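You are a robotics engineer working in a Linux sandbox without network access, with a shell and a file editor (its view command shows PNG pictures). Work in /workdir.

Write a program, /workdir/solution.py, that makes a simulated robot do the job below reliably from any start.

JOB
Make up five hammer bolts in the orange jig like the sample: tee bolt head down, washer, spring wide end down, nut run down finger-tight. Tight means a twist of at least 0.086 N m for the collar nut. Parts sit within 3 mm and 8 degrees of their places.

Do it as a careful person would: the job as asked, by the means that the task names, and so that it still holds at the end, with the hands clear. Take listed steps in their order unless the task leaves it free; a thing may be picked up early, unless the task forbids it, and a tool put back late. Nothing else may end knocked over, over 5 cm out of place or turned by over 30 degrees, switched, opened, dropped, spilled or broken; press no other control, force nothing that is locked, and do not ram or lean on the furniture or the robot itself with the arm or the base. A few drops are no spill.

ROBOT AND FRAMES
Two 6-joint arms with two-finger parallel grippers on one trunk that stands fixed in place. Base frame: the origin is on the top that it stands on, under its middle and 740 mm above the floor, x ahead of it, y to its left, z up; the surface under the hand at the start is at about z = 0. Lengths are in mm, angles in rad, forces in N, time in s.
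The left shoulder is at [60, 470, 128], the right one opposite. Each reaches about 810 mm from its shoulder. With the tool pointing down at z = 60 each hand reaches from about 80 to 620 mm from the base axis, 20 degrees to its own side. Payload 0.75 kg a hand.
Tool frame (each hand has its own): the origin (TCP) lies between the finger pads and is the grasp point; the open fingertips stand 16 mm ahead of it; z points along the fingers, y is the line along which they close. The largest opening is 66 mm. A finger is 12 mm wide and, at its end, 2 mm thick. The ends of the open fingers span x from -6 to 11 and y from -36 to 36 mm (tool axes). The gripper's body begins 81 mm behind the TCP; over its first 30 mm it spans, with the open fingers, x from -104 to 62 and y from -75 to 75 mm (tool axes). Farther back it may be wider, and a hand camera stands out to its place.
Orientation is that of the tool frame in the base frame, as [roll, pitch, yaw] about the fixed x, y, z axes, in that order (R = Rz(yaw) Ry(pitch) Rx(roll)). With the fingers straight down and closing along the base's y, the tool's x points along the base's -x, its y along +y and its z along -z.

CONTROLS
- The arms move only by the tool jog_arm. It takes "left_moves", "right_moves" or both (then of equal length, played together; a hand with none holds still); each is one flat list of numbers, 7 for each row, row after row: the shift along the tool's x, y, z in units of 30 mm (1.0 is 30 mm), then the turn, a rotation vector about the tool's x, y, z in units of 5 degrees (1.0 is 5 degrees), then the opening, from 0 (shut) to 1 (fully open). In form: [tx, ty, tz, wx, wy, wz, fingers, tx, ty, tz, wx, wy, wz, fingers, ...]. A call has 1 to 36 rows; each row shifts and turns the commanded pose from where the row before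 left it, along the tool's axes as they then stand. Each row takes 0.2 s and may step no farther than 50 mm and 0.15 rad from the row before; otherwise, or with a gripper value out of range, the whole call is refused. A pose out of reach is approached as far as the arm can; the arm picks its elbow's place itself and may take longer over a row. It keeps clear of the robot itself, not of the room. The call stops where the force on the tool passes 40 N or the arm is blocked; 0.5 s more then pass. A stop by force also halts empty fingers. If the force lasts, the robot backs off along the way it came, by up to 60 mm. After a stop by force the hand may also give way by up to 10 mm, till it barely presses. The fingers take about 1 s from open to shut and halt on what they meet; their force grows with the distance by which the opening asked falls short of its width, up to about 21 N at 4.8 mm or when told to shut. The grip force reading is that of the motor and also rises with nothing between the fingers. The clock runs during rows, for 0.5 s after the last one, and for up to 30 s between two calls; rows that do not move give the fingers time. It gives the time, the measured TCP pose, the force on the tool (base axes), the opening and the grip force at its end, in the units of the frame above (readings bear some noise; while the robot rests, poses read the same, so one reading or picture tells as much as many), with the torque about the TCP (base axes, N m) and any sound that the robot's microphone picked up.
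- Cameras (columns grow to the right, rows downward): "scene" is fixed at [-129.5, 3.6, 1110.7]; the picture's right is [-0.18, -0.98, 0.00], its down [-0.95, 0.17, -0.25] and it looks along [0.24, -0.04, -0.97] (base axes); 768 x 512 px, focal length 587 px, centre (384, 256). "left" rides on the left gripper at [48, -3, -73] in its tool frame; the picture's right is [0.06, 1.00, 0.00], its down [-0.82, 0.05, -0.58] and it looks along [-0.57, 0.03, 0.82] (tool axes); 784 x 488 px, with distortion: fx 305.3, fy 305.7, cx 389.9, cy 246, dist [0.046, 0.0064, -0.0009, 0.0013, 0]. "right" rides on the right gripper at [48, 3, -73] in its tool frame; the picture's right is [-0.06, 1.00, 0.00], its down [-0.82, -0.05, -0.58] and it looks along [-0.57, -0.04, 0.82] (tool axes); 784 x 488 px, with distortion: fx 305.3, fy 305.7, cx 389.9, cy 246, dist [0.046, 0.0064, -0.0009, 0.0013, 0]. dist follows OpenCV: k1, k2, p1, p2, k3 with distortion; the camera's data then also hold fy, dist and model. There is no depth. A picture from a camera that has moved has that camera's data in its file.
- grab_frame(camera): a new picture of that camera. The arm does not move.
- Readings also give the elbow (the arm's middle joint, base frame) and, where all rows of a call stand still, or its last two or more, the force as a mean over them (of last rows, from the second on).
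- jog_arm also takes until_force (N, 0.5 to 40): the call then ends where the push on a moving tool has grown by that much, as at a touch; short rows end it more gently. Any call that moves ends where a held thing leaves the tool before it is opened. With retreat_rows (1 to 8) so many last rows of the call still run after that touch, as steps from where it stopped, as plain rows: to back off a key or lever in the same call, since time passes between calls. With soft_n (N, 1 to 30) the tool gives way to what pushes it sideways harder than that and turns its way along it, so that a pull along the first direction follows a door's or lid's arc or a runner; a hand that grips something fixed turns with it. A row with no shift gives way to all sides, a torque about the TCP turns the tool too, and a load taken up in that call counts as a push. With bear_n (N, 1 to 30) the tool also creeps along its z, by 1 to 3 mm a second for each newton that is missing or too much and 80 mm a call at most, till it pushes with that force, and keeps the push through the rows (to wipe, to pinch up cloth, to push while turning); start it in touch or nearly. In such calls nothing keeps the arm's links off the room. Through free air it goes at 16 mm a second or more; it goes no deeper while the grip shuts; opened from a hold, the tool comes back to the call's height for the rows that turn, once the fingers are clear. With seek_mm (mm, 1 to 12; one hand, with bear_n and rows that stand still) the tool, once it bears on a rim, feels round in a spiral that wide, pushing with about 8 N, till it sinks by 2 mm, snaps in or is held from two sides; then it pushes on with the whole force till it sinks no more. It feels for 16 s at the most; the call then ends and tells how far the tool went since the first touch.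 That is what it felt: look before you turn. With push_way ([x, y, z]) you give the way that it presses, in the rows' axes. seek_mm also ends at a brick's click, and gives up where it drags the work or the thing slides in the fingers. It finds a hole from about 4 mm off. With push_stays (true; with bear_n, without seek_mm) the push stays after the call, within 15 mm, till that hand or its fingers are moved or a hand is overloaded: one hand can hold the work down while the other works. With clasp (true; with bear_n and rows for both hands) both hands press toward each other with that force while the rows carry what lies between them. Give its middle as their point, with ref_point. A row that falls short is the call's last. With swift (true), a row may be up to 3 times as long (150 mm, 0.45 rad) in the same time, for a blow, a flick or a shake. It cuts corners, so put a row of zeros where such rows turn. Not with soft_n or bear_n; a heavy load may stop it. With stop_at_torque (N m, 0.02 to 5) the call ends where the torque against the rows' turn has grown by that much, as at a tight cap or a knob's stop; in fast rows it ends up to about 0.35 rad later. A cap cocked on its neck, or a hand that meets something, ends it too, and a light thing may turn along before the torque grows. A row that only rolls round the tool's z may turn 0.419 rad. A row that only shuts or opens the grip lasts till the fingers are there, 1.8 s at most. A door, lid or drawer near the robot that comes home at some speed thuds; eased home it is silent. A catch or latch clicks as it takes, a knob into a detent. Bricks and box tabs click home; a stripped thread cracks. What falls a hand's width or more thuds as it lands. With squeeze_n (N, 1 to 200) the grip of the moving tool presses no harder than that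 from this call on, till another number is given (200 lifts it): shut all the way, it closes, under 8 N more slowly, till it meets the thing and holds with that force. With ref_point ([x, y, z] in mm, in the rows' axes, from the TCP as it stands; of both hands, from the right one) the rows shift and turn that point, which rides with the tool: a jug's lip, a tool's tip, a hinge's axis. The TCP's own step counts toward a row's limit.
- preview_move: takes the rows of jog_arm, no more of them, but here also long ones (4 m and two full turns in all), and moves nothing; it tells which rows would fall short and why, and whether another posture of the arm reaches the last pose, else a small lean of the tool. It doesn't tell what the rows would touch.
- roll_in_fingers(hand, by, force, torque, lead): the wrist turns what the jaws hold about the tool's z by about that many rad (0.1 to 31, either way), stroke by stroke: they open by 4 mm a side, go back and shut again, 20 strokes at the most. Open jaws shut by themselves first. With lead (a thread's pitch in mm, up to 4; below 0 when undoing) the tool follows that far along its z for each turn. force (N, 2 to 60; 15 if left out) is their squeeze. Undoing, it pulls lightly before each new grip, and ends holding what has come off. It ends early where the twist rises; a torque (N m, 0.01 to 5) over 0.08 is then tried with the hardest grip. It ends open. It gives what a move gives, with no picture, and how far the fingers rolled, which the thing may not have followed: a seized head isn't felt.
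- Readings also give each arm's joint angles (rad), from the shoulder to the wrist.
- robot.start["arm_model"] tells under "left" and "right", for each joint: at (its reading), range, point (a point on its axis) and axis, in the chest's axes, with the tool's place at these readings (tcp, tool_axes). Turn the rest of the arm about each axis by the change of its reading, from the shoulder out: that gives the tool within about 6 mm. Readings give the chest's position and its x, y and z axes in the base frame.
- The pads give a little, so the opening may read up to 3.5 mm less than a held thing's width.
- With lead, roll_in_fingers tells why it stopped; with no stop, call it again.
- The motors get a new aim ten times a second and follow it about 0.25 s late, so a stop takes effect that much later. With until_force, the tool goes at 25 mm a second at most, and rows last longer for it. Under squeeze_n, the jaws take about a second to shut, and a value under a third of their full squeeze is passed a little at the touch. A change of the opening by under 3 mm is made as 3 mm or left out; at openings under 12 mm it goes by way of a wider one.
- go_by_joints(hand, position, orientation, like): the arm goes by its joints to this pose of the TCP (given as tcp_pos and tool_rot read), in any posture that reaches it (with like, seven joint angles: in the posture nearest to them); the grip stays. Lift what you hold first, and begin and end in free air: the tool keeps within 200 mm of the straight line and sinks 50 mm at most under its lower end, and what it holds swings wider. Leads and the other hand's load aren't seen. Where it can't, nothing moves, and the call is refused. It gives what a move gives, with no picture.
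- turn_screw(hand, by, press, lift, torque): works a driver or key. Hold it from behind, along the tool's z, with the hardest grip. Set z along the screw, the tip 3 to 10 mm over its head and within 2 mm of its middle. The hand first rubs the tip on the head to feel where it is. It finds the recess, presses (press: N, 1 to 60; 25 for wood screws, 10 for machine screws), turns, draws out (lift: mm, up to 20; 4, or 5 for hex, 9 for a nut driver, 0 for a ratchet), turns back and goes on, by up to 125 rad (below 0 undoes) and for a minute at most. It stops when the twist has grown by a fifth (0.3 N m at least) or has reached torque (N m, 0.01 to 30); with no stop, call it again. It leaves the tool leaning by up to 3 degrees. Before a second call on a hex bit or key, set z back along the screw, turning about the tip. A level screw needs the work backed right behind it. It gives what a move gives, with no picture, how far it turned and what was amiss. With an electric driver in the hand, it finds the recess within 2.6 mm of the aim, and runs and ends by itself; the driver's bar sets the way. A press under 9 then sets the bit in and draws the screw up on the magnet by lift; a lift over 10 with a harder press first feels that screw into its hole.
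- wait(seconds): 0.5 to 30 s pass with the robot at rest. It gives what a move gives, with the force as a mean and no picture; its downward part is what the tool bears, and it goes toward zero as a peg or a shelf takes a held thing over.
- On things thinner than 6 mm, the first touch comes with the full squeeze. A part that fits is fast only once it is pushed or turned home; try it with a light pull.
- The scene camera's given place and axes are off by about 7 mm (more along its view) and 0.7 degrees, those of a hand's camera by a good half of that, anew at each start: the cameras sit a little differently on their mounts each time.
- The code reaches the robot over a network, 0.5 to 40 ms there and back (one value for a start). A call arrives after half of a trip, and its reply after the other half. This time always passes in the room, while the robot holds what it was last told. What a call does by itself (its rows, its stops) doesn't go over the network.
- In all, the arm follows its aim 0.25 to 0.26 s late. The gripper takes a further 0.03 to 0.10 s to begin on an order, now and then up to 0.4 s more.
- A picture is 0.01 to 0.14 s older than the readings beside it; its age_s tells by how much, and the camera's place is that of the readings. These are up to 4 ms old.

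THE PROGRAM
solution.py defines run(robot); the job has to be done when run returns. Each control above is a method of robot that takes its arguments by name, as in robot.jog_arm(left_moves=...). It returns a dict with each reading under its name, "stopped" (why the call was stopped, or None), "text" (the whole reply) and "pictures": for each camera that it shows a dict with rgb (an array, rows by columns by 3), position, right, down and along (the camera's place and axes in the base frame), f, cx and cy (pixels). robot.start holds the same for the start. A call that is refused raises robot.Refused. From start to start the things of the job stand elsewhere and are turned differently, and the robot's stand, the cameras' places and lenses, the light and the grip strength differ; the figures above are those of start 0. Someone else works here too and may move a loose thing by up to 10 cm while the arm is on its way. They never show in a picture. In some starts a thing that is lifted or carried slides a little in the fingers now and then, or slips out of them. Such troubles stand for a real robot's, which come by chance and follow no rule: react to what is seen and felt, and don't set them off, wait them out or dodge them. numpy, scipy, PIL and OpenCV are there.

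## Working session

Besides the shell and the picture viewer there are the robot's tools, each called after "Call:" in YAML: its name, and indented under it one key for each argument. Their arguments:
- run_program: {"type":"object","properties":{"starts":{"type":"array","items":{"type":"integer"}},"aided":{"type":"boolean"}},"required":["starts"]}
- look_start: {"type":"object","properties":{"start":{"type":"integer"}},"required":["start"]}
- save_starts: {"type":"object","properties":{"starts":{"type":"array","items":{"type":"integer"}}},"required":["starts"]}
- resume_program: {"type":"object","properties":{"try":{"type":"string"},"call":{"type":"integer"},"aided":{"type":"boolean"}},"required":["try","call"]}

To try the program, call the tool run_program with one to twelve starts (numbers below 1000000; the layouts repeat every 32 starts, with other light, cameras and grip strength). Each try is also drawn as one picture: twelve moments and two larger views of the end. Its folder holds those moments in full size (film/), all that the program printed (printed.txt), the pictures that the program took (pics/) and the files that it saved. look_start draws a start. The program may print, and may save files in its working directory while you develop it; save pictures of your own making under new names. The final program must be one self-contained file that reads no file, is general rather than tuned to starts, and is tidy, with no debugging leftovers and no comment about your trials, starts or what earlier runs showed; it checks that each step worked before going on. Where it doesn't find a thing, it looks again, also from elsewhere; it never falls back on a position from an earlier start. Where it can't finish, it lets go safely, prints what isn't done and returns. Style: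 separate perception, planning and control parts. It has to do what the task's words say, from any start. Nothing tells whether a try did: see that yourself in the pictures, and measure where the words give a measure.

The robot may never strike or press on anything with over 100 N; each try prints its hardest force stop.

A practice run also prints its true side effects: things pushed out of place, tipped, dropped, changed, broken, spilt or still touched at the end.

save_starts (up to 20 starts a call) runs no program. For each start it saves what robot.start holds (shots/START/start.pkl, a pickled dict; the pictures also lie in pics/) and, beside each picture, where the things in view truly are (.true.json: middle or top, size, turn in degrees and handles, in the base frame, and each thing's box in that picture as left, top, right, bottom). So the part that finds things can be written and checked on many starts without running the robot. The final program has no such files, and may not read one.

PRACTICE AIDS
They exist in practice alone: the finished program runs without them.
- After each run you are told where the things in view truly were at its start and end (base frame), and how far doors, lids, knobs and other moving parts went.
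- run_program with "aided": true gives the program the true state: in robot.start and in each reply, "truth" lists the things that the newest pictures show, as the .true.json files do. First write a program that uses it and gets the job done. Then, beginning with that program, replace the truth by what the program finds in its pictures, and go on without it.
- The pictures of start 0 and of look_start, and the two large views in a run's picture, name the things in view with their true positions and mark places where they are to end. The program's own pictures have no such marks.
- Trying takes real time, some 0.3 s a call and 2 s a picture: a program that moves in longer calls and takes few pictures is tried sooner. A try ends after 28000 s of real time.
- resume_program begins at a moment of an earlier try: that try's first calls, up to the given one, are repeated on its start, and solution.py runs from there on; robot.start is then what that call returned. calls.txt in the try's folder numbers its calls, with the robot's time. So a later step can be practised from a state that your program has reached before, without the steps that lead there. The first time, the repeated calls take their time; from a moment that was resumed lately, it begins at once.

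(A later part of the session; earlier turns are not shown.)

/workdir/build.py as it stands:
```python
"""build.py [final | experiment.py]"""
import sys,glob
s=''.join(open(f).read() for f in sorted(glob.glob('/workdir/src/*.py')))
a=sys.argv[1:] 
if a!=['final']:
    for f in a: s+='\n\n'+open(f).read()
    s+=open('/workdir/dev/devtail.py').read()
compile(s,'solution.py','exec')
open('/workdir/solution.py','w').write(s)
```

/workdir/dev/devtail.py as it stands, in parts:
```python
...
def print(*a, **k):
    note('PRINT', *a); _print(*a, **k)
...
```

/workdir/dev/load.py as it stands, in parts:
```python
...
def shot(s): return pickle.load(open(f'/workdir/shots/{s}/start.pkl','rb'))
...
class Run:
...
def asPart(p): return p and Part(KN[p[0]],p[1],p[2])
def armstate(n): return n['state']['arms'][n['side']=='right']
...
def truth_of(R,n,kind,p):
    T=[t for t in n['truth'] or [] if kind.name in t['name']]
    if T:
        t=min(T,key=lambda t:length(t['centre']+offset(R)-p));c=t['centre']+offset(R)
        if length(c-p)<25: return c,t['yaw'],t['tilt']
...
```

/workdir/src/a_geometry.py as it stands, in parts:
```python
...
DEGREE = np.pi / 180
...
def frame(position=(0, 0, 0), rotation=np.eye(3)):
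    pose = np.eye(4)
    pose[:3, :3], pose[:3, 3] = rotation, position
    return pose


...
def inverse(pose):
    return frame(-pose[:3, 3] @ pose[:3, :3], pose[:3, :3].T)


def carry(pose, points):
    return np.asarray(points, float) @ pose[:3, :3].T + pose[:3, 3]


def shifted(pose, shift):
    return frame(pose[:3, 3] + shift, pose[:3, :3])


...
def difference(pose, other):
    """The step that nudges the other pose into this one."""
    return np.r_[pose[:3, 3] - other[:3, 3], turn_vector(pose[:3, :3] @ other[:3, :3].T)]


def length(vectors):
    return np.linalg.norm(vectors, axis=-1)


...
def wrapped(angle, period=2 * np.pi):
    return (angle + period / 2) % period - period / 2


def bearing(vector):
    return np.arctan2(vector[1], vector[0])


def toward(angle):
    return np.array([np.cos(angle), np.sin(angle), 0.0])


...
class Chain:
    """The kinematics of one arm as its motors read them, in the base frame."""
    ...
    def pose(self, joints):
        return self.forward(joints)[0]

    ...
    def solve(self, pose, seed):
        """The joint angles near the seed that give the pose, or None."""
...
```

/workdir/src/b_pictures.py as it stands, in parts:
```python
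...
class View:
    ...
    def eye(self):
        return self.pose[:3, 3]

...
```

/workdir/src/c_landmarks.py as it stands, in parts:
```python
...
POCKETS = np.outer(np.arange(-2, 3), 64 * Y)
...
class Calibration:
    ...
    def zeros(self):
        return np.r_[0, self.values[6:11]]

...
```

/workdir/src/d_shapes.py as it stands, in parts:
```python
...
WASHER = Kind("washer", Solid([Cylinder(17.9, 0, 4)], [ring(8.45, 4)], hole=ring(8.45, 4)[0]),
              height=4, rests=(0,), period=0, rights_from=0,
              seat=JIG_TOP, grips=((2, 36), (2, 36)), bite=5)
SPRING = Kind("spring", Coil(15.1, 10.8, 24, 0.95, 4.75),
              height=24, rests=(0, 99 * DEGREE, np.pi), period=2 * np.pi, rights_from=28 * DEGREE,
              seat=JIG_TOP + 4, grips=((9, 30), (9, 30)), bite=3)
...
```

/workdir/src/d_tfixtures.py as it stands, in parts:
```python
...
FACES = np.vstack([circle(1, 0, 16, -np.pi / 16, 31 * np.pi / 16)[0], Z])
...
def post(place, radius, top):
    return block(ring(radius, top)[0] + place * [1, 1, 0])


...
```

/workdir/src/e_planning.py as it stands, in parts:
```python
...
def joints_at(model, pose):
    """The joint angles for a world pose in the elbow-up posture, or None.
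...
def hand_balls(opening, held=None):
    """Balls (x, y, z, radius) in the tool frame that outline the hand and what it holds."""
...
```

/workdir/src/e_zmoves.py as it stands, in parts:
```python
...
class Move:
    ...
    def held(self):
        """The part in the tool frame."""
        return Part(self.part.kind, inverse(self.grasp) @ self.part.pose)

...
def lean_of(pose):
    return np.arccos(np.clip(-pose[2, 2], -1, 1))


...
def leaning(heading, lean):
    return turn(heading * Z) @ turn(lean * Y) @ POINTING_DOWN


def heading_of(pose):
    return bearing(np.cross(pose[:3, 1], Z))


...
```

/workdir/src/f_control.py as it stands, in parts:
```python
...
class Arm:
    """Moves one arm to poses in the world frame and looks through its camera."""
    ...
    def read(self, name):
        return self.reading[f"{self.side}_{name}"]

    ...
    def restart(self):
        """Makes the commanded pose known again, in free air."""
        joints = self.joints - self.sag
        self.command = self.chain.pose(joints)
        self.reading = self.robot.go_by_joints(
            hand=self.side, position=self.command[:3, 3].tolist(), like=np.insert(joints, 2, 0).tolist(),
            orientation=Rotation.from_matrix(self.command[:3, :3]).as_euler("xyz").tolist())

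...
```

```bash
cd /workdir && sed -n '60,400p' runs/014_start3/notes.txt | grep -v -E " (loose|low|held) " | cut -c1-110
```

```text
288 down [0.5 -0.5 0.3]
290 seated 0.74 [0.8 -0.5 -0.9] 3.09
291 DIRECT washer left [39.3 245.0 20.2] 3 0.00
305 entry [0.0 -0.2 -1.1]
307 down [-0.1 -0.5 1.0]
309 seated 0.83 [0.9 -1.6 -1.9] 0.56
318 seated 0.80 [0.2 0.2 -1.7] 0.68
319 DIRECT washer left [39.5 364.8 19.1] 2 0.00
340 entry [0.3 0.1 -1.8]
343 down [-0.0 0.2 0.6]
345 seated 0.78 [0.6 -0.9 -1.6] 2.97
346 DIRECT washer left [99.9 334.8 18.2] 1 16.00
367 entry [-1.1 -0.1 -1.8]
372 down [0.3 -0.9 3.0]
374 seated 0.67 [1.9 -2.6 -1.4] 0.95
384 seated 0.69 [0.5 0.2 -1.4] 0.79
385 RELAY washer left [99.8 274.7 18.7] [-180.0 23.1 16.6] 0.00
402 DIRECT washer right [-179.5 25.2 2.0] 0 0.00
418 entry [0.2 0.0 1.5]
420 down [0.2 0.4 0.8]
422 seated 0.76 [0.3 0.5 -1.0] 2.14
423 DIRECT spring right [-100.7 -176.5 12.0] 0 0.00
435 entry [-0.1 -0.3 -1.2]
438 down [-0.1 -0.3 0.2]
440 seated 0.48 [-0.7 -2.6 -0.0] 0.69
454 seated 0.43 [-0.2 -1.2 1.6] 0.74
455 DIRECT spring right [-116.5 -256.0 12.8] 1 0.00
470 entry [0.1 -0.0 -1.0]
472 down [0.3 0.2 0.9]
474 seated 0.46 [0.3 0.2 0.1] 1.15
475 DIRECT spring right [-29.6 -324.6 12.4] 2 0.00
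494 entry [0.0 -0.2 -1.1]
499 down [-0.5 -0.4 -0.5]
501 seated 0.44 [-1.8 -2.6 0.4] 1.18
516 seated 0.36 [0.6 2.4 0.1] 0.97
524 seated 0.38 [1.4 0.3 -0.8] 1.43
525 RELAY spring right [-187.8 -303.4 11.9] [-180.0 32.2 20.6] 25.00
546 DIRECT spring left [-179.2 24.8 12.1] 4 0.00
554 PRINT Setback: the spring has gone from between the fingers.
582 DIRECT spring left [-226.5 107.2 12.1] 4 0.00
595 entry [0.2 0.5 -0.1]
597 down [0.3 -0.5 0.9]
599 seated 0.48 [-0.7 1.1 0.3] 1.34
600 DIRECT spring right [21.4 -405.6 12.0] 3 0.00
614 PRINT Setback: a pose is beyond the right arm's reach.
614 PRINT calls 614 cpu 131 wall 620
```

```bash
cd /workdir && awk '$1>=560' runs/014_start1/notes.txt | cut -c1-130 | head -70
```

```text
562 loose bolt 0.59 [-1.6 -1.1 11.6] -0.73
588 DIRECT washer right [-60.6 -123.1 2.0] 0 0.00
591 loose washer 0.84 [0.1 -0.4 -0.0] -0.07
598 !! stopped in row 3 (right hand): the force on the tool passed its limit at 40 N (the readings are from after the stop); the c
599 low 0.79 [-0.1 0.0 -0.0] [0.6 -1.5 -6.7]
602 !! stopped in row 3 (right hand): the force on the tool passed its limit at 40 N (the readings are from after the stop); the c
603 PRINT Setback: the fingers did not close on the washer.
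606 DIRECT spring right [-150.9 -192.6 12.2] 1 0.00
608 loose spring 0.65 [-1.3 0.6 -0.2] -0.77
616 low 0.40 [0.0 0.2 0.2] [0.2 0.5 2.4]
621 held 0.31 [-0.2 -0.1 0.3 0.4 0.0 -0.5]
622 entry [0.3 0.4 -0.3]
624 down [-0.1 -0.3 -0.7]
626 seated 0.36 [0.0 -0.6 0.3] 0.56
627 DIRECT spring right [-158.3 -273.7 12.0] 2 8.00
629 loose spring 0.68 [-0.2 0.3 0.1] -0.30
633 low 0.62 [-0.1 0.0 0.2] [0.0 0.0 0.2]
637 held 0.37 [0.5 0.1 -0.7 0.1 0.9 -3.3]
646 entry [-0.1 0.5 0.6]
651 down [0.5 0.6 4.9]
653 seated 0.32 [3.4 -0.3 1.0] 1.55
668 seated 0.29 [-0.2 -3.4 0.8] 1.20
683 seated 0.08 [0.7 -6.5 -0.0] 1.07
683 PRINT Setback: the spring is not seen in its seat.
685 DIRECT spring right [-69.1 -265.6 12.3] 2 0.00
687 loose spring 0.73 [-0.1 -0.3 -0.2] -0.17
690 low 0.51 [0.2 0.2 -0.2] [0.3 -0.5 0.1]
694 held 0.36 [-0.4 0.2 0.6 -0.4 1.2 4.6]
701 entry [0.2 0.3 -1.3]
702 !! stopped in row 11 (right hand): the held thing left the tool; the commanded pose is now the measured one
702 PRINT Setback: a spring slipped out of the fingers.
705 DIRECT spring right [26.8 -221.4 12.2] 2 0.00
707 loose spring 0.63 [-1.6 -0.9 -0.2] -0.16
715 low 0.00 [0.0 0.0 0.0] [0.0 0.6 0.2]
715 PRINT Setback: the spring has gone from between the fingers.
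717 DIRECT spring right [-116.8 -388.7 12.0] 2 8.00
719 loose spring 0.75 [0.7 1.6 0.0] -0.30
727 low 0.76 [0.2 -0.1 0.0] [2.3 0.7 -58.6]
734 PRINT Setback: the fingers did not close on the spring.
741 PRINT Setback: the right arm was stopped on its way.
747 PRINT Setback: the right arm was stopped on its way.
749 DIRECT nut right [17.5 -282.9 6.4] 1 0.00
754 PRINT Setback: the right arm was stopped on its way.
756 DIRECT nut right [17.5 -282.9 6.4] 1 0.00
760 PRINT Setback: the right arm was stopped on its way.
762 DIRECT nut right [17.5 -282.9 6.4] 1 0.00
764 loose nut 0.81 [0.3 0.8 -0.2] -0.50
770 low 0.75 [0.1 0.1 0.0] [0.6 0.2 0.5]
775 held 0.32 [-1.1 0.0 1.2 0.2 -1.8 -0.4]
776 entry [0.2 -0.3 0.2]
778 held 0.31 [-0.4 -0.1 0.6 0.2 -0.2 0.2]
778 pressed [-0.3 0.4 -0.9] [-0.8 0.2 59.9]
779 stroke 5.22 0.02 0.00 81.18
781 nut 5.22 0.53 [0.5 0.4 60.6] 61.35 0.70 False
790 stroke 5.22 0.07 0.00 82.60
792 nut 10.44 0.57 [0.2 -0.4 59.2] 59.89 0.84 False
801 stroke 5.22 -0.00 0.00 82.31
803 nut 15.67 0.59 [0.3 0.2 57.6] 58.44 1.82 False
809 stroke 5.23 0.02 0.00 79.36
811 nut 20.89 0.59 [0.1 0.3 56.2] 56.98 1.32 False
820 stroke 5.22 0.04 0.00 77.26
822 nut 26.12 0.59 [0.2 0.1 54.6] 55.53 0.88 False
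825 stroke 5.23 -0.01 0.00 78.31
827 nut 31.34 0.59 [0.4 0.1 53.4] 54.07 0.79 False
832 stroke 5.23 -0.01 0.00 74.12
834 nut 36.57 0.55 [0.3 -0.3 52.2] 52.61 0.51 False
840 stroke 1.27 -0.12 0.10 73.68 stopped in row 10 (right hand): the torque grew by the amount asked; the commanded pose is now th
841 step 1.30 -0.03 0.00
842 step 1.35 0.02 0.00
843 step 1.38 0.28 0.00
```

```bash
cd /workdir && cat > tmp/lg.py <<'E'
exec(open('/workdir/dev/load.py').read())
R=Run(sys.argv[1]);a,b=int(sys.argv[2]),int(sys.argv[3])
side='left'
for i in range(a,b+1):
    nm,k,o=R.log[i-1]
    if nm=='grab_frame': print(i,'look',k['camera']);continue
    side=k.get('hand') or ('left' if 'left_moves' in k else 'right' if 'right_moves' in k else side)
    m=np.reshape(k.get(side+'_moves',np.zeros(7)),(-1,7))
    txt=[l for l in o['text'].split('\n') if ':' not in l[:22] and l.strip()]
    print(i,nm[:3],side[0],len(m),'d',(m[:,:3].sum(0)*30).round(1),'op',round(m[-1,6]*66),'pos',np.array(o[side+'_tcp_pos']),'F',np.array(o[side+'_wrist_force']).round(),'gap',o[side+'_gripper_width'],'q',np.array(o[side+'_joint angles'])[[0,1,3,4,5,6]].round(2) if len(sys.argv)>4 else '',(o['stopped'] or '')[:60],*[t[:150] for t in txt][:2] if len(sys.argv)>5 else '')
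E
python3 tmp/lg.py 014_start1 591 603; python3 tmp/lg.py 014_start1 717 742 q t
```

```text
591 look right
592 jog r 11 d [-1.6  2.  73.1] op 52 pos [ 251.  -140.7   23. ] F [-0.  0. 10.] gap 51.9 q  
593 jog r 3 d [ 0.5 -0.4  5. ] op 52 pos [ 251.  -140.5   22.9] F [-3. -1. 17.] gap 51.9 q  
594 jog r 3 d [ 0.4 -0.5  1.9] op 52 pos [ 251.  -140.5   22.9] F [-7. -7. 18.] gap 51.8 q  
595 jog r 3 d [ 0.2 -0.5  1.6] op 52 pos [ 250.9 -140.5   22.9] F [-10.  -9.  21.] gap 51.9 q  
596 jog r 3 d [ 0.2 -0.5  1.6] op 52 pos [ 251.  -140.5   22.8] F [-8. -3. 29.] gap 51.7 q  
597 jog r 3 d [ 0.1 -0.4  1.5] op 52 pos [ 251.  -140.4   22.9] F [-10.  -8.  29.] gap 51.7 q  
598 jog r 3 d [ 0.1 -0.5  1.5] op 52 pos [ 250.9 -140.4   23. ] F [ 0.  2. -1.] gap 51.9 q  stopped in row 3 (right hand): the force on the tool passed 
599 look right
600 jog r 3 d [-2.4 -3.  10.1] op 52 pos [ 250.9 -140.4   22.8] F [-10.  -9.  21.] gap 51.9 q  
601 jog r 3 d [ 0.1 -0.4  1.5] op 52 pos [ 250.9 -140.4   22.8] F [-16. -19.  18.] gap 51.9 q  
602 jog r 3 d [ 0.1 -0.4  1.5] op 52 pos [ 250.9 -140.4   22.9] F [2. 3. 0.] gap 51.9 q  stopped in row 3 (right hand): the force on the tool passed 
603 jog r 2 d [0. 0. 0.] op 0 pos [ 250.7 -140.4   22.8] F [ 0.  2. -0.] gap 0.0 q  
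717 go_ r 1 d [0. 0. 0.] op 0 pos [ 336.8 -243.6   91.7] F [3. 4. 0.] gap 46.1 q [ 0.7   0.1   1.92 -0.03  1.13  0.11] 
718 jog r 18 d [ 157.4 -153.7    2.6] op 66 pos [ 197.4 -412.5   96.1] F [-1. -1.  1.] gap 65.9 q [ 0.29 -0.58  2.55  0.09  1.24  0.73]  right joints allow a turn about the tool's z of: [0.0, -1.745]
719 look right
720 jog r 11 d [-8.5  2.2 69.8] op 46 pos [ 198.1 -412.4   84.8] F [-1. -1.  6.] gap 46.1 q [ 0.29 -0.56  2.58  0.09  1.19  0.72]  right hand out of reach, approached as far as the arm can: row 4 (row 4: the arm would meet the robot's body; short by 10.0 mm and 0.0 rad) right joints allow a turn about the tool's z of: [2.269, -3.665]
721 jog r 3 d [ 1.1 -0.1  5.5] op 46 pos [ 195.5 -412.6   80. ] F [-1. -1.  7.] gap 46.1 q [ 0.29 -0.55  2.59  0.09  1.18  0.71]  right hand out of reach, approached as far as the arm can: row 1 (row 1: the arm would meet the robot's body; short by 4.0 mm and 0.0 rad) right joints allow a turn about the tool's z of: [0.0, -1.571]
722 jog r 3 d [ 1.5 -0.2  1.5] op 46 pos [ 195.2 -412.4   79. ] F [-1. -2.  6.] gap 46.1 q [ 0.29 -0.55  2.59  0.09  1.18  0.71]  right hand out of reach, approached as far as the arm can: row 1 (row 1: the arm would meet the robot's body; short by 6.0 mm and 0.017 rad) right joints allow a turn about the tool's z of: [0.0, -1.571]
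723 jog r 3 d [ 1.5 -0.2  1.5] op 46 pos [ 195.  -412.4   78.9] F [-1. -1.  5.] gap 46.1 q [ 0.29 -0.55  2.59  0.09  1.18  0.71]  right hand out of reach, approached as far as the arm can: row 1 (row 1: the arm would meet the robot's body; short by 7.0 mm and 0.017 rad) right joints allow a turn about the tool's z of: [0.0, -1.571]
724 jog r 3 d [ 1.5 -0.3  1.5] op 46 pos [ 194.8 -412.4   78.7] F [ 0. -2.  5.] gap 46.1 q [ 0.29 -0.54  2.59  0.09  1.18  0.71]  right hand out of reach, approached as far as the arm can: row 1 (row 1: the arm would meet the robot's body; short by 6.0 mm and 0.017 rad) right joints allow a turn about the tool's z of: [0.0, -1.571]
725 jog r 3 d [ 1.5 -0.3  1.5] op 46 pos [ 194.5 -412.3   78.5] F [ 1. -1.  5.] gap 46.1 q [ 0.29 -0.54  2.6   0.09  1.18  0.71]  right hand out of reach, approached as far as the arm can: row 1 (row 1: the arm would meet the robot's body; short by 7.0 mm and 0.017 rad) right joints allow a turn about the tool's z of: [0.0, -1.571]
726 jog r 3 d [ 1.5 -0.3  1.5] op 46 pos [ 194.4 -412.4   78.4] F [ 1. -1.  4.] gap 46.1 q [ 0.29 -0.54  2.6   0.09  1.18  0.71]  right hand out of reach, approached as far as the arm can: row 1 (row 1: the arm would meet the robot's body; short by 6.0 mm and 0.017 rad) right joints allow a turn about the tool's z of: [0.0, -1.571]
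727 look right
728 jog r 3 d [ 1.2 -0.3  1.4] op 46 pos [ 194.2 -412.4   78.2] F [ 0. -1.  3.] gap 46.1 q [ 0.29 -0.54  2.6   0.09  1.18  0.71]  right hand out of reach, approached as far as the arm can: row 1 (row 1: the arm would meet the robot's body; short by 6.0 mm and 0.017 rad) right joints allow a turn about the tool's z of: [0.0, -1.571]
729 jog r 3 d [ 1.4 -0.4  1.5] op 46 pos [ 194.1 -412.4   78.1] F [-0. -1.  4.] gap 46.1 q [ 0.29 -0.54  2.6   0.09  1.18  0.71]  right hand out of reach, approached as far as the arm can: row 1 (row 1: the arm would meet the robot's body; short by 6.0 mm and 0.017 rad) right joints allow a turn about the tool's z of: [0.0, -1.571]
730 jog r 3 d [ 1.4 -0.4  1.5] op 46 pos [ 194.  -412.4   78. ] F [-1. -2.  3.] gap 46.1 q [ 0.29 -0.54  2.6   0.09  1.18  0.71]  right hand out of reach, approached as far as the arm can: row 1 (row 1: the arm would meet the robot's body; short by 7.0 mm and 0.017 rad) right joints allow a turn about the tool's z of: [0.0, -1.571]
731 jog r 3 d [ 1.4 -0.4  1.5] op 46 pos [ 193.8 -412.5   78. ] F [-0. -2.  3.] gap 46.1 q [ 0.29 -0.54  2.6   0.09  1.18  0.71]  right hand out of reach, approached as far as the arm can: row 1 (row 1: the arm would meet the robot's body; short by 6.0 mm and 0.017 rad) right joints allow a turn about the tool's z of: [0.0, -1.571]
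732 jog r 3 d [ 1.4 -0.4  1.5] op 46 pos [ 193.7 -412.5   77.9] F [-0. -1.  3.] gap 46.1 q [ 0.29 -0.54  2.6   0.09  1.18  0.71]  right hand out of reach, approached as far as the arm can: row 1 (row 1: the arm would meet the robot's body; short by 7.0 mm and 0.017 rad) right joints allow a turn about the tool's z of: [0.0, -1.571]
733 jog r 3 d [ 1.4 -0.4  1.5] op 46 pos [ 193.6 -412.5   77.8] F [-1. -1.  3.] gap 46.1 q [ 0.29 -0.54  2.6   0.09  1.18  0.71]  right hand out of reach, approached as far as the arm can: row 1 (row 1: the arm would meet the robot's body; short by 6.0 mm and 0.017 rad) right joints allow a turn about the tool's z of: [0.0, -1.571]
734 jog r 2 d [0. 0. 0.] op 0 pos [ 193.4 -412.5   77.7] F [-1. -2.  3.] gap 0.0 q [ 0.29 -0.54  2.6   0.09  1.18  0.71]  right joints allow a turn about the tool's z of: [2.269, -3.665]
735 jog r 2 d [0. 0. 0.] op 16 pos [ 193.3 -412.5   77.6] F [-2. -2.  3.] gap 16.0 q [ 0.29 -0.54  2.6   0.09  1.18  0.71]  right joints allow a turn about the tool's z of: [2.269, -3.665]
736 jog r 6 d [ 12.8   4.5 -72.2] op 16 pos [ 191.2 -408.   148.3] F [ 1.  2. -1.] gap 16.0 q [ 0.3  -0.64  2.41  0.1   1.48  0.71]  right joints allow a turn about the tool's z of: [2.269, -3.665]
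737 go_ r 1 d [0. 0. 0.] op 0 pos [ 184.7 -396.8  130.8] F [-0. -2.  5.] gap 16.0 q [ 0.33 -0.61  2.45  0.15  1.42  0.67] 
738 jog r 29 d [209.  171.7 -36.6] op 16 pos [  31.6 -211.1  217.2] F [-0. -4. -4.] gap 16.0 q [ 1.47 -0.22  1.88  0.27  1.67  1.39]  right joints allow a turn about the tool's z of: [1.571, -4.363]
739 go_ r 1 d [0. 0. 0.] op 0 pos [  17.5 -208.9  197.4] F [-0. -0.  4.] gap 16.0 q [ 1.5  -0.18  1.92  0.31  1.62  1.35] 
740 jog r 6 d [ -5.1  -8.1 -32.1] op 16 pos [  32.2 -210.6  217.9] F [-1.  2. -1.] gap 16.0 q [ 1.47 -0.22  1.88  0.27  1.67  1.4 ]  right joints allow a turn about the tool's z of: [1.571, -4.363]
741 go_ r 1 d [0. 0. 0.] op 0 pos [  19.5 -208.4  200. ] F [0. 1. 4.] gap 16.0 q [ 1.5  -0.18  1.92  0.3   1.63  1.35] 
742 jog r 5 d [12.9  3.6  1.8] op 16 pos [   6.  -206.5  198.9] F [-1. -5. -2.] gap 16.0 q [ 1.52 -0.16  1.9   0.34  1.64  1.33]  right joints allow a turn about the tool's z of: [1.571, -4.363]
```

```bash
cd /workdir && cat > tmp/t24.py <<'E'
exec(open('/workdir/dev/load.py').read())
for nm in sys.argv[1:]:
  R=Run(nm);kind=None
  for n in R.notes:
    h=asPart(armstate(n)['held'])
    if h: held=h
    if n['tag']=='seated' and held.kind in (SPRING,WASHER):
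        p=carry(n['tool'],held.middle);pk=POCKETS[np.argmin(length(POCKETS-p))]
        t=truth_of(R,n,held.kind,p)
        if t: print(nm[4:],n['call'],held.kind.name,'expected',(p-pk).round(1),'true',(t[0]-pk).round(1),t[2],'true-exp in tool',((t[0]-p)@n['tool'][:3,:3]).round(1),'gap',n['gap'])
E
python3 tmp/t24.py 014_start3 014_start1; python3 tmp/lg.py 014_start3 495 516
```

```text
start3 290 washer expected [-0.3 -0.2 31.5] true [ 0.  0. 27.] 0 true-exp in tool [-0.   0.3  4.6] gap 50.8
start3 309 washer expected [-0.4  0.2 31. ] true [ 0.  0. 27.] 0 true-exp in tool [-0.4  0.2  4. ] gap 50.1
start3 318 washer expected [-1.   1.6 29.4] true [-1.  1. 27.] 0 true-exp in tool [-0.5 -0.3  2.4] gap 49.9
start3 345 washer expected [-0.7  0.7 30.9] true [ 0.  0. 27.] 0 true-exp in tool [-1.   0.2  3.8] gap 50.6
start3 374 washer expected [-1.4  1.2 35.3] true [ 1. -1. 27.] 0 true-exp in tool [-0.5  0.9  8.8] gap 49.9
start3 384 washer expected [-0.7  1.5 33.6] true [-1.  2. 27.] 0 true-exp in tool [ 2.5 -0.1  6.2] gap 49.7
start3 422 washer expected [-0.3  0.5 28.1] true [ 0.  0. 27.] 0 true-exp in tool [ 0.2 -0.5  1.1] gap 50.6
start3 440 spring expected [-0.2 -0.5 42.6] true [-1. -2. 40.] 0 true-exp in tool [ 1.7 -0.   2.6] gap 43.7
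start3 454 spring expected [-0.4 -0.3 44.1] true [ 0.  1. 40.] 0 true-exp in tool [-1.4  0.3  4.1] gap 42.6
start3 474 spring expected [-0.1  0.5 42.4] true [-1. -1. 40.] 0 true-exp in tool [ 1.7 -0.   2.4] gap 44.4
start3 501 spring expected [-0.7 -0.4 40.8] true [ 0. -1. 40.] 0 true-exp in tool [ 0.1 -0.8  0.8] gap 44.4
start3 516 spring expected [-0.3  0.5 42.9] true [ 1.  3. 40.] 0 true-exp in tool [-2.8  0.2  2.9] gap 43.7
start3 524 spring expected [-0.1 -0.9 41.7] true [ 1.  1. 40.] 0 true-exp in tool [-2.2  0.   1.7] gap 43.2
start3 599 spring expected [-0.2  0.2 42.8] true [-1.  1. 40.] 0 true-exp in tool [ 1.  -0.3  2.9] gap 44.9
start1 257 washer expected [ 3.7  3.2 30.2] true [-1.  1. 27.] 0 true-exp in tool [ 0.3 -5.2  3.2] gap 50.5
start1 279 washer expected [-0.6  0.7 30.2] true [ 0.  0. 27.] 0 true-exp in tool [-0.9  0.1  3.2] gap 50.8
start1 290 washer expected [-1.7  0.6 30. ] true [-1.  1. 27.] 0 true-exp in tool [-0.   0.8  3. ] gap 50.7
start1 315 washer expected [-1.4  3.1 30.1] true [ 9. -6. 32.] 19 true-exp in tool [-13.1   4.4  -2.1] gap 51.0
start1 443 washer expected [-0.2 -0.3 31.7] true [-1. -1. 34.] 15 true-exp in tool [-0.2 -1.1 -2.3] gap 50.0
start1 455 washer expected [ 0.   0.2 26.2] true [-1.  4. 34.] 15 true-exp in tool [ 4.   1.  -7.8] gap 49.6
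start1 469 washer expected [-0.   0.5 29.3] true [-2.  3. 34.] 15 true-exp in tool [ 3.2 -0.5 -4.6] gap 49.6
start1 493 washer expected [-0.4  0.  33.9] true [ 1.  2. 27.] 0 true-exp in tool [3.  2.2 6.3] gap 50.5
start1 501 washer expected [-1.4  1.6 32.9] true [-1.  1. 27.] 0 true-exp in tool [1.  0.1 5.9] gap 49.7
start1 626 spring expected [-0.5 -0.3 41. ] true [-1. -1. 40.] 0 true-exp in tool [0.8 0.1 1. ] gap 45.4
start1 653 spring expected [ 0.5  0.8 45.4] true [ 1. -3. 43.] 13 true-exp in tool [ 2.7 -2.2  2.8] gap 44.9
start1 668 spring expected [-2.9  2.8 42.8] true [-3. -5. 43.] 14 true-exp in tool [ 6.8 -3.9  0.8] gap 44.0
start1 683 spring expected [-1.   0.5 40. ] true [ -6. -13.  42.] 9 true-exp in tool [14.3 -2.5  0.1] gap 42.8
495 jog r 11 d [-1.8 -0.9 38.2] op 0 pos [312.5 -23.5  59. ] F [4. 6. 2.] gap 28.5 q  
496 jog r 3 d [0.6 0.  4.4] op 0 pos [311.3 -23.7  54.7] F [-3. -6. -2.] gap 28.5 q  
497 jog r 3 d [ 0.2 -0.3  1.5] op 0 pos [311.7 -23.3  54.6] F [-1. -2. -1.] gap 28.5 q  
498 jog r 3 d [ 0.5 -0.3  1.5] op 0 pos [311.3 -24.3  53.2] F [-3. -5. -0.] gap 28.5 q  
499 jog r 3 d [ 0.  -0.2  0.9] op 0 pos [311.2 -24.7  50.4] F [3. 7. 2.] gap 28.5 q  
500 jog r 2 d [0. 0. 0.] op 44 pos [311.2 -24.7  50.4] F [-1. -0.  0.] gap 44.4 q  
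501 look right
502 jog r 3 d [ 2.9 -0.  -0.2] op 44 pos [310.  -27.1  46.8] F [4. 9. 0.] gap 44.4 q  
503 jog r 3 d [ 0.2  0.1 -1.3] op 44 pos [310.2 -27.1  45.8] F [ 3.  3. -2.] gap 44.4 q  
504 jog r 3 d [ 0.1  0.1 -1.9] op 44 pos [309.8 -27.7  47.8] F [ 7. 11. -0.] gap 44.4 q  
505 jog r 3 d [-0.1  0.1 -1.3] op 44 pos [309.2 -27.9  48.1] F [ 5.  8. -2.] gap 44.4 q  
506 jog r 3 d [-0.2 -0.  -1.2] op 44 pos [310.2 -27.4  48.8] F [ 7. 14.  0.] gap 44.4 q  
507 jog r 3 d [ 0.   0.2 -0.9] op 44 pos [309.9 -26.5  50.1] F [ 6. 12.  0.] gap 44.4 q  
508 jog r 2 d [0. 0. 0.] op 0 pos [309.8 -26.6  50.2] F [4. 7. 0.] gap 27.6 q  
509 jog r 3 d [-3.1  0.1 -0.7] op 0 pos [310.7 -25.5  54. ] F [-2. -2. -2.] gap 27.6 q  
510 jog r 3 d [-0.6  0.   1. ] op 0 pos [311.7 -24.1  56.7] F [ -7. -12.  -3.] gap 27.6 q  
511 jog r 3 d [0.2 0.  2.1] op 0 pos [312.3 -23.2  54.5] F [3. 4. 2.] gap 27.6 q  
512 jog r 3 d [0.7 0.  1.2] op 0 pos [312.  -23.5  54. ] F [3. 5. 2.] gap 27.6 q  
513 jog r 3 d [0.5 0.  1. ] op 0 pos [311.8 -24.   53.4] F [2. 2. 2.] gap 27.6 q  
514 jog r 3 d [0.2 0.1 0.8] op 0 pos [311.6 -23.   52.8] F [ 1. -0. -0.] gap 27.6 q  
515 jog r 2 d [0. 0. 0.] op 44 pos [311.6 -23.8  52.6] F [-1. -3. -1.] gap 43.7 q  
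516 look right
```

```bash
cd /workdir && cat > tmp/x20.py <<'E'
def run(robot):
    import pickle
    arm = Arm(robot, "right"); arm.restart()
    rng = np.random.default_rng(int(robot.start["right_tcp_pos"][0]*10))
    out = []
    def row(a, b):
        s = difference(inverse(a) @ b, np.eye(4)); return [*s[:3] / 30, *s[3:] / (5 * DEGREE), op / 66]
    class M:
        chain = arm.chain; base = np.eye(4)
        def joints_for(s, pose, seed): return arm.chain.solve(pose, seed)
    n = 0
    while n < 260:
        op = rng.choice([30, 46, 52])
        if n % 3: c, r, az = arm.chain.shoulder * [1, 1, 0], rng.uniform(110, 260), rng.uniform(-0.5, 2.2)
        else: c, r, az = np.zeros(3), rng.uniform(80, 240), rng.uniform(-2.2, 0.6)
        rot = leaning(rng.uniform(-np.pi, np.pi), rng.choice([0, 0, 16, -16, 35, -35]) * DEGREE)
        low = frame(c + r * toward(az) + 17 * Z, rot); top = shifted(low, 150 * Z)
        j = joints_at(M(), top)
        if j is None or joints_at(M(), low) is None: continue
        n += 1
        j0 = arm.joints
        stops = [arm.command] + [shifted(arm.chain.pose(j0 + (j - j0) * s), 90 * np.sin(np.pi * s) * Z) for s in np.arange(1, 7) / 6] + [shifted(top, -10 * k * Z) for k in range(1, 16)]
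        rows = [row(a, b) for a, b in zip(stops, stops[1:])]
        try: t = robot.preview_move(right_moves=np.round(rows, 6).ravel().tolist())["text"]
        except robot.Refused as e: t = 'REFUSED ' + str(e)
        out.append((low, op, t))
        if n < 4: print(t[:600])
    pickle.dump(out, open('probe.pkl', 'wb'))
E
python3 build.py tmp/x20.py
```

```text
(no output)
```

Call:
run_program:
  starts: [0,1]

```text
start 0: the program ran to its end; ended at 7 s after 261 calls; force stops 0; side effects: none; picture: runs/015_start0/film.png
truly, at the start (base frame, mm): tee bolt middle [91.0, 261.0, 26.0], turned -32.0 degrees; wide washer middle [350.0, 345.0, 20.0], turned -90.0 degrees; cone spring middle [172.0, -239.0, 12.0], turned -70.0 degrees; tee bolt middle [215.0, 285.0, 32.0], turned -90.0 degrees; wide washer middle [350.0, 285.0, 20.0], turned -90.0 degrees; cone spring middle [168.0, -316.0, 12.0], turned 15.0 degrees; tee bolt middle [237.0, 94.0, 26.0], turned 165.0 degrees; wide washer middle [350.0, 225.0, 20.0], turned -90.0 degrees; cone spring middle [340.0, -375.0, 12.0], turned 51.0 degrees; tee bolt middle [275.0, 315.0, 32.0], turned -90.0 degrees; wide washer middle [410.0, 315.0, 20.0], turned -90.0 degrees; cone spring middle [288.0, -289.0, 12.0], turned 147.0 degrees; tee bolt middle [275.0, 255.0, 32.0], turned -90.0 degrees; wide washer middle [410.0, 255.0, 20.0], turned -90.0 degrees; cone spring middle [230.0, -262.0, 12.0], turned -172.0 degrees; collar nut middle [381.0, -179.0, 7.0], turned 128.0 degrees
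truly, at the end (base frame, mm): tee bolt middle [91.0, 261.0, 26.0], turned -32.0 degrees; wide washer middle [350.0, 345.0, 20.0], turned -90.0 degrees; cone spring middle [172.0, -239.0, 12.0], turned -70.0 degrees; tee bolt middle [215.0, 285.0, 32.0], turned -90.0 degrees; wide washer middle [350.0, 285.0, 20.0], turned -90.0 degrees; cone spring middle [168.0, -316.0, 12.0], turned 15.0 degrees; tee bolt middle [237.0, 94.0, 26.0], turned 165.0 degrees; wide washer middle [350.0, 225.0, 20.0], turned -90.0 degrees; cone spring middle [340.0, -375.0, 12.0], turned 51.0 degrees; tee bolt middle [275.0, 315.0, 32.0], turned -90.0 degrees; wide washer middle [410.0, 315.0, 20.0], turned -90.0 degrees; cone spring middle [288.0, -289.0, 12.0], turned 147.0 degrees; tee bolt middle [275.0, 255.0, 32.0], turned -90.0 degrees; wide washer middle [410.0, 255.0, 20.0], turned -90.0 degrees; cone spring middle [230.0, -262.0, 12.0], turned -172.0 degrees; collar nut middle [381.0, -179.0, 7.0], turned 128.0 degrees
every row is in reach
every row is in reach
every row is in reach
calls 261 cpu 4 wall 28

start 1: the program ran to its end; ended at 12 s after 261 calls; force stops 0; side effects: none; picture: runs/015_start1/film.png
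truly, at the start (base frame, mm): tee bolt middle [215.0, 345.0, 32.0], turned -90.0 degrees; wide washer middle [350.0, 345.0, 20.0], turned -90.0 degrees; cone spring middle [158.0, -212.0, 12.0], turned -68.0 degrees; tee bolt middle [215.0, 285.0, 32.0], turned -90.0 degrees; wide washer middle [350.0, 285.0, 20.0], turned -90.0 degrees; cone spring middle [151.0, -293.0, 12.0], turned 4.0 degrees; tee bolt middle [215.0, 225.0, 32.0], turned -90.0 degrees; wide washer middle [350.0, 225.0, 20.0], turned -90.0 degrees; cone spring middle [193.0, -407.0, 12.0], turned 20.0 degrees; tee bolt middle [275.0, 315.0, 32.0], turned -90.0 degrees; wide washer middle [410.0, 315.0, 20.0], turned -90.0 degrees; cone spring middle [240.0, -286.0, 12.0], turned 129.0 degrees; tee bolt middle [152.0, 204.0, 26.0], turned -166.0 degrees; wide washer middle [410.0, 255.0, 20.0], turned -90.0 degrees; cone spring middle [336.0, -242.0, 12.0], turned -166.0 degrees; collar nut middle [427.0, -138.0, 7.0], turned -94.0 degrees
truly, at the end (base frame, mm): tee bolt middle [215.0, 345.0, 32.0], turned -90.0 degrees; wide washer middle [350.0, 345.0, 20.0], turned -90.0 degrees; cone spring middle [158.0, -212.0, 12.0], turned -68.0 degrees; tee bolt middle [215.0, 285.0, 32.0], turned -90.0 degrees; wide washer middle [350.0, 285.0, 20.0], turned -90.0 degrees; cone spring middle [151.0, -293.0, 12.0], turned 4.0 degrees; tee bolt middle [215.0, 225.0, 32.0], turned -90.0 degrees; wide washer middle [350.0, 225.0, 20.0], turned -90.0 degrees; cone spring middle [193.0, -407.0, 12.0], turned 20.0 degrees; tee bolt middle [275.0, 315.0, 32.0], turned -90.0 degrees; wide washer middle [410.0, 315.0, 20.0], turned -90.0 degrees; cone spring middle [240.0, -286.0, 12.0], turned 129.0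 degrees; tee bolt middle [152.0, 204.0, 26.0], turned -166.0 degrees; wide washer middle [410.0, 255.0, 20.0], turned -90.0 degrees; cone spring middle [336.0, -242.0, 12.0], turned -166.0 degrees; collar nut middle [427.0, -138.0, 7.0], turned -94.0 degrees
every row is in reach
every row is in reach
every row is in reach
calls 261 cpu 4 wall 31
```

```bash
cd /workdir && cat > tmp/t25.py <<'E'
exec(open('/workdir/dev/load.py').read())
import re,collections
D=sum((pickle.load(open(f,'rb')) for f in glob.glob('/workdir/runs/015_*/probe.pkl')),[])
print(collections.Counter(re.sub(r'[-\d.]+','#',t)[:110] for _,_,t in D).most_common(8))
print([t for _,_,t in D if 'body' in t][0][:500])
E
python3 tmp/t25.py
```

```text
[('every row is in reach', 389), ("right hand would fall short: row #, #, #, #, #, #, #, #, # (row #: the arm would meet the robot's body; short ", 39), ('right hand would fall short: row #, #, #, #, #, #, #, #, #, #, #, #, #, #, #, # (row #: the arm would meet the', 16), ("right hand would fall short: row # (row #: the arm would meet the robot's body; short by # mm and # rad; no cl", 11), ("right hand would fall short: row #, #, #, #, #, #, #, # (row #: the arm would meet the robot's body; short by ", 11), ("right hand would fall short: row #, #, #, #, # (row #: the arm would meet the robot's body; short by # mm and ", 11), ("right hand would fall short: row #, #, #, # (row #: the arm would meet the robot's body; short by # mm and # r", 9), ("right hand would fall short: row #, #, #, #, #, # (row #: the arm would meet the robot's body; short by # mm a", 9)]
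right hand would fall short: row 18, 19, 20, 21 (row 18: the arm would meet the robot's body; short by 8.0 mm and 0.0 rad; no clear posture reaches the last pose from here; it does with the tool turned by [-0.105, 0.192, -0.157] rad about the base axes)
```

```bash
cd /workdir && cat >> tmp/t25.py <<'E'
st=shot(0);ch=Chain(st['arm_model']['right'],st['chest position']);print(ch.shoulder,ch.points)
rows=[]
for low,op,t in D:
    if 'REFUSED' in t: continue
    m=re.search(r'short: row ([\d, ]+)\(',t);bad=[int(x) for x in m.group(1).split(',')] if m else []
    if bad and (min(bad)<7 or 'body' not in t): print('odd',low[:3,3],t[:150]);continue
    rows.append((low,op,(min(bad) if bad else 99)))
pickle.dump(rows,open('/workdir/tmp/probe_rows.pkl','wb'))
for nm,c in (('shoulder',ch.shoulder),('mast',0*X)):
    print(nm)
    L=[]
    for low,op,b in rows:
        d=(low[:3,3]-c)[:2]
        if length(d)>265 or (nm=='mast')!=(length(low[:2,3])<241 and length((low[:3,3]-ch.shoulder)[:2])>200): continue
        lean=np.arcsin(low[:3,2]@toward(heading_of(low)))/DEGREE
        if abs(lean)<1: L.append((round(length(d)),round(wrapped(heading_of(low)-bearing(d))/DEGREE),round(bearing(d)/DEGREE),op,17+150-10*(b-6) if b<99 else '-'))
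    print(' '.join(f'r{a}/h{b}/a{c}:{e}' for a,b,c,o,e in sorted(L) if a<200))
E
python3 tmp/t25.py | tail -n +3 | cut -c1-3000
```

```text
[  60.1 -470.2  127.9] [[  60.1 -470.2   79.9]
 [  60.1 -470.2  127.9]
 [ 143.  -366.1  403.3]
 [ 267.4 -209.7  412.3]
 [ 329.7 -131.6  416.8]
 [ 328.9 -132.6  312.1]]
odd [-64.52 -99.59  17.  ] right hand would fall short: row 6, 7, 8, 9, 10, 11, 12, 13, 14, 15, 16, 17, 18, 19, 20, 21 (row 6: the arm would meet the robot's body; short by 86.0
odd [ -78.33 -128.51   17.  ] right hand would fall short: row 5, 6, 7, 8, 9, 10, 11, 12, 13, 14, 15, 16, 17, 18, 19, 20, 21 (row 5: the arm would meet the robot's body; short by 3
odd [132.23  -5.78  17.  ] right hand would fall short: row 3, 4, 21 (row 3: joint 5 at its end (1 is at the shoulder); short by 8.0 mm and 0.07 rad; no clear posture reaches th
odd [  42.12 -104.93   17.  ] right hand would fall short: row 6, 7, 8, 9, 10, 11, 12, 13, 14, 15, 16, 17, 18, 19, 20, 21 (row 6: the arm would meet the robot's body; short by 61.0
odd [ 30.47 -83.32  17.  ] right hand would fall short: row 6, 7, 8, 9, 10, 11, 12, 13, 14, 15, 16, 17, 18, 19, 20, 21 (row 6: the arm would meet the robot's body; short by 10.0
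odd [  95.59 -111.32   17.  ] right hand would fall short: row 6, 7, 8, 9, 10, 11, 12, 13, 14, 15, 16, 17, 18, 19, 20, 21 (row 6: the arm would meet the robot's body; short by 13.0
odd [-18.93 -85.41  17.  ] right hand would fall short: row 6, 7, 8, 9, 10, 11, 12, 13, 14, 15, 16, 17, 18, 19, 20, 21 (row 6: the arm would meet the robot's body; short by 34.0
odd [ 13.44 -88.63  17.  ] right hand would fall short: row 6, 7, 8, 9, 10, 11, 12, 13, 14, 15, 16, 17, 18, 19, 20, 21 (row 6: the arm would meet the robot's body; short by 7.0 
odd [ -28.51 -140.04   17.  ] right hand would fall short: row 6, 7, 8, 9, 10, 11, 12, 13, 14, 15, 16, 17, 18, 19, 20, 21 (row 6: the arm would meet the robot's body; short by 52.0
odd [-43.21 -98.87  17.  ] right hand would fall short: row 6, 7, 8, 9, 10, 11, 12, 13, 14, 15, 16, 17, 18, 19, 20, 21 (row 6: the arm would meet the robot's body; short by 83.0
odd [135.49 -19.13  17.  ] right hand would fall short: row 6, 7, 8, 9, 10, 11, 12, 13, 14, 15, 16, 17, 18, 19, 20, 21 (row 6: the arm would meet the robot's body; short by 10.0
odd [ 52.17 -62.64  17.  ] right hand would fall short: row 6, 7, 8, 9, 10, 11, 12, 13, 14, 15, 16, 17, 18, 19, 20, 21 (row 6: the arm would meet the robot's body; short by 6.0 
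odd [ -83.09 -145.39   17.  ] right hand would fall short: row 6, 7, 8, 9, 10, 11, 12, 13, 14, 15, 16, 17, 18, 19, 20, 21 (row 6: the arm would meet the robot's body; short by 82.0
odd [-55.73 -91.95  17.  ] right hand would fall short: row 6, 7, 8, 9, 10, 11, 12, 13, 14, 15, 16, 17, 18, 19, 20, 21 (row 6: the arm would meet the robot's body; short by 64.0
odd [-54.01 -82.5   17.  ] right hand would fall short: row 6, 7, 8, 9, 10, 11, 12, 13, 14, 15, 16, 17, 18, 19, 20, 21 (row 6: the arm would meet the robot's body; short by 84.0
odd [-25.9  -76.13  17.  ] right hand would fall short: row 6, 7, 8, 9, 10, 11, 12, 13, 14, 15, 16, 17, 18, 19, 20, 21 (row 6: the arm would meet the robot's body; short by 12.0
odd [169.01 -44.07  17.  ] right hand would fall short: row 3, 4, 5 (row 3: joint 5 at its end (1 is at the shoulder); short by 9.0 mm and 0.087 rad; another posture of the arm 
odd [-63.47 -94.68  17.  ] right hand would fall short: row 6, 7, 8, 9, 10, 11, 12, 13, 14, 15, 16, 17, 18, 19, 20, 21 (row 6: the arm would meet the robot's body; short by 77.0
odd [ -87.11 -182.66   17.  ] right hand would fall short: row 5, 6, 7, 8, 9, 10, 11, 12, 13, 14, 15, 16, 17, 18, 19, 20, 21 (row 5: the arm would meet the robot's body; short by 6
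odd [129.86  -3.21  17.  ] right hand would fall short: row 6, 7, 8, 9, 10, 11, 12, 13, 14, 15, 16, 17, 18, 19, 20, 21 (row 6: the arm would meet the robot's body; short by 17.0
odd [   3.52 -123.26   17.  ] right hand would fall short: row 5, 6, 7, 8, 9, 10, 11, 12, 13, 14, 15, 16, 17, 18, 19, 20, 21 (row 5: the arm would meet the robot's body; short by 7
shoulder
r112/h155/a-14:97 r113/h-87/a4:97 r119/h95/a-23:97 r121/h30/a3:97 r123/h90/a-3:97 r123/h162/a-24:97 r124/h140/a-5:97 r125/h-165/a-10:67 r126/h-68/a-10:97 r129/h-149/a-12:77 r137/h-12/a-8:47 r137/h15/a-16:37 r140/h-111/a-22:97 r141/h-150/a-21:57 r143/h-6/a-3:- r144/h8/a-22:- r145/h-83/a-16:97 r145/h91/a-27:97 r145/h152/a-27:57 r146/h131/a-14:87 r152/h107/a-27:97 r156/h-86/a-12:77 r159/h126/a-27:67 r161/h-79/a-28:77 r164/h-140/a-14:- r167/h65/a-15:57 r173/h-28/a-22:- r176/h-30/a-12:- r180/h54/a-13:- r183/h72/a15:- r184/h-23/a0:- r184/h77/a9:- r194/h-4/a-18:- r194/h42/a-18:- r195/h165/a15:- r198/h-159/a-21:- r198/h-44/a-8:-
mast
r81/h51/a-28:57 r82/h-9/a-66:17 r89/h-112/a-39:57 r96/h-48/a32:17 r98/h159/a-103:17 r103/h-16/a-32:- r105/h-176/a-69:117 r107/h-179/a-75:107 r108/h110/a-17:17 r109/h-36/a27:- r109/h46/a-6:- r109/h82/a22:17 r109/h130/a-46:- r110/h-173/a-4:47 r111/h7/a23:- r115/h60/a-114:- r117/h-159/a22:- r124/h-118/a-19:- r130/h50/a-1:- r135/h1/a15:- r144/h104/a-87:- r151/h156/a-32:- r154/h-1/a-73:- r155/h-62/a-84:- r157/h80/a-61:- r157/h165/a-106:- r159/h56/a-13:- r163/h-1/a-95:- r164/h44/a-14:- r165/h-135/a-44:- r167/h136/a-36:- r168/h-50/a-15:- r168/h110/a-6:- r171/h-89/a3:- r174/h70/a-38:- r183/h63/a-8:- r189/h143/a-76:- r190/h25/a-18:- r190/h114/a-66:- r192/h80/a-90:- r196/h53/a2:-
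```

```bash
cd /workdir && cat > tmp/t26.py <<'E'
exec(open('/workdir/dev/load.py').read())
import re
D=sum((pickle.load(open(f,'rb')) for f in glob.glob('/workdir/runs/015_*/probe.pkl')),[])
st=shot(0);ch=Chain(st['arm_model']['right'],st['chest position'])
P=[]
for low,op,t in D:
    m=re.search(r'short: row ([\d, ]+)\(',t);bad=[int(x) for x in m.group(1).split(',')] if m else []
    if bad and 'body' not in t: continue
    near='s' if length((low[:3,3]-ch.shoulder)[:2])<262 else 'm'
    b=min(bad) if bad else 99
    if b<99:
        b=max(b,6);P.append((near,shifted(low,(150-10*(b-6))*Z),op,True,b))
    P.append((near,low,op,b<99,0))
def clr(blocks,pose,op):
    balls=hand_balls(op);e=carry(pose,balls[:,:3])@FACES.T
    return ((e[:,None]-np.array(blocks)).max(2).min(1)-balls[:,3]).min()
s=ch.shoulder
for name,blocks in dict(old=[post(s,108,20),post(s,68,85),post(s,48,200)],a=[post(s,108,20),post(s,75,200)],b=[post(s,108,20),post(s,85,190)],c=[post(s,108,20),post(s,90,180)]).items():
    f=np.array([clr(blocks,p,op) for n,p,op,bad,b in P if n=='s' and b]);ok=np.array([clr(blocks,p,op) for n,p,op,bad,b in P if n=='s' and not bad])
    print(name,np.sort(f)[::-1][:10].round(),'ok rejected',(ok<2).sum(),len(ok))
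for name,blocks in dict(old=[post(0*X,55,80),post(-10*X,36,1000)],a=[post(0*X,65,80),post(-10*X,45,1000)]).items():
    f=[(round(clr(blocks,p,op)),p[:3,3].round().tolist(),round(heading_of(p)/DEGREE),round(lean_of(p)/DEGREE)) for n,p,op,bad,b in P if n=='m' and b];ok=np.array([clr(blocks,p,op) for n,p,op,bad,b in P if n=='m' and not bad])
    print(name,sorted(f)[::-1][:14],'ok rejected',(ok<2).sum(),len(ok))
E
python3 tmp/t26.py
```

```text
old [48. 45. 42. 40. 40. 32. 31. 31. 31. 30.] ok rejected 3 265
a [41. 39. 35. 28. 27. 26. 24. 23. 21. 19.] ok rejected 12 265
b [31. 29. 25. 20. 18. 18. 17. 17. 11. 10.] ok rejected 21 265
c [26. 24. 20. 15. 13. 13. 12. 12. 10.  6.] ok rejected 26 265
old [(79, [-87.0, -183.0, 167.0], 147, 35), (26, [-78.0, -129.0, 167.0], 167, 0), (6, [-63.0, -95.0, 167.0], -121, 0), (-5, [-27.0, -85.0, 57.0], -43, 35), (-5, [-56.0, -92.0, 167.0], -138, 0), (-10, [23.0, -99.0, 17.0], 11, 35), (-13, [63.0, -74.0, 47.0], -147, 35), (-14, [103.0, -32.0, 17.0], 93, 0), (-14, [101.0, 41.0, 17.0], 104, 0), (-14, [29.0, -103.0, 27.0], -134, 16), (-17, [-83.0, -145.0, 167.0], 100, 35), (-18, [90.0, -15.0, 47.0], 97, 16), (-19, [51.0, -72.0, 57.0], -141, 16), (-19, [9.0, -100.0, 47.0], -149, 16)] ok rejected 37 124
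a [(70, [-87.0, -183.0, 167.0], 147, 35), (17, [-78.0, -129.0, 167.0], 167, 0), (-3, [-63.0, -95.0, 167.0], -121, 0), (-14, [-56.0, -92.0, 167.0], -138, 0), (-15, [-27.0, -85.0, 57.0], -43, 35), (-16, [103.0, -32.0, 17.0], 93, 0), (-16, [101.0, 41.0, 17.0], 104, 0), (-16, [23.0, -99.0, 17.0], 11, 35), (-22, [63.0, -74.0, 47.0], -147, 35), (-23, [99.0, 54.0, 17.0], 81, 16), (-23, [29.0, -103.0, 27.0], -134, 16), (-26, [-83.0, -145.0, 167.0], 100, 35), (-27, [90.0, -15.0, 47.0], 97, 16), (-28, [58.0, -112.0, 27.0], -6, 35)] ok rejected 47 124
```

```bash
cd /workdir && cat >> tmp/t26.py <<'E'
blocks=[post(s,108,20),post(s,85,190)]
f=[(round(clr(blocks,p,op)),'r',round(length((p[:3,3]-s)[:2])),'z',round(p[2,3]),'h',round(wrapped(heading_of(p)-bearing(p[:3,3]-s))/DEGREE),'lean',round(np.arcsin(p[:3,2]@toward(heading_of(p)))/DEGREE),'body r,z',(lambda q:(round(length((q-s)[:2])),round(q[2])))(carry(p,-100*Z))) for n,p,op,bad,b in P if n=='s' and b]
for x in sorted(f)[::-1][:22]: print(*x)
print([ (round(length((p[:3,3]-s)[:2])),round(wrapped(heading_of(p)-bearing(p[:3,3]-s))/DEGREE),round(np.arcsin(p[:3,2]@toward(heading_of(p)))/DEGREE)) for n,p,op,bad,b in P if n=='s' and not bad and length((p[:3,3]-s)[:2])<165])
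E
python3 tmp/t26.py | tail -23
```

```text
31 r 143 z 87 h -28 lean -35 body r,z (196, 169)
29 r 136 z 77 h 16 lean -35 body r,z (192, 159)
25 r 132 z 87 h -10 lean -35 body r,z (189, 169)
20 r 187 z 27 h -98 lean -35 body r,z (188, 109)
18 r 167 z 37 h 63 lean -35 body r,z (200, 119)
18 r 134 z 97 h -35 lean -35 body r,z (184, 179)
17 r 208 z 27 h -61 lean 35 body r,z (186, 109)
17 r 183 z 17 h -87 lean -16 body r,z (186, 113)
11 r 175 z 27 h 94 lean 35 body r,z (188, 109)
10 r 117 z 97 h 149 lean 35 body r,z (169, 179)
9 r 244 z 17 h -169 lean -16 body r,z (217, 113)
8 r 140 z 87 h 147 lean 35 body r,z (190, 169)
-1 r 128 z 97 h -55 lean -35 body r,z (167, 179)
-1 r 127 z 97 h 165 lean 16 body r,z (153, 193)
-1 r 120 z 97 h -52 lean -35 body r,z (162, 179)
-2 r 146 z 97 h 111 lean 35 body r,z (175, 179)
-2 r 113 z 97 h -139 lean 35 body r,z (161, 179)
-3 r 199 z 27 h -54 lean 35 body r,z (172, 109)
-4 r 191 z 17 h 15 lean 16 body r,z (165, 113)
-5 r 163 z 47 h 77 lean -16 body r,z (171, 143)
-5 r 161 z 77 h -79 lean 0 body r,z (161, 177)
-6 r 171 z 67 h 67 lean 35 body r,z (158, 149)
[(164, -140, 0), (158, -32, -35), (135, 164, 16), (143, -6, 0), (164, -48, -35), (144, 8, 0), (161, 29, -35), (144, 22, -35), (158, -18, -35), (161, 46, -35), (149, -3, -16), (164, -44, -16)]
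```

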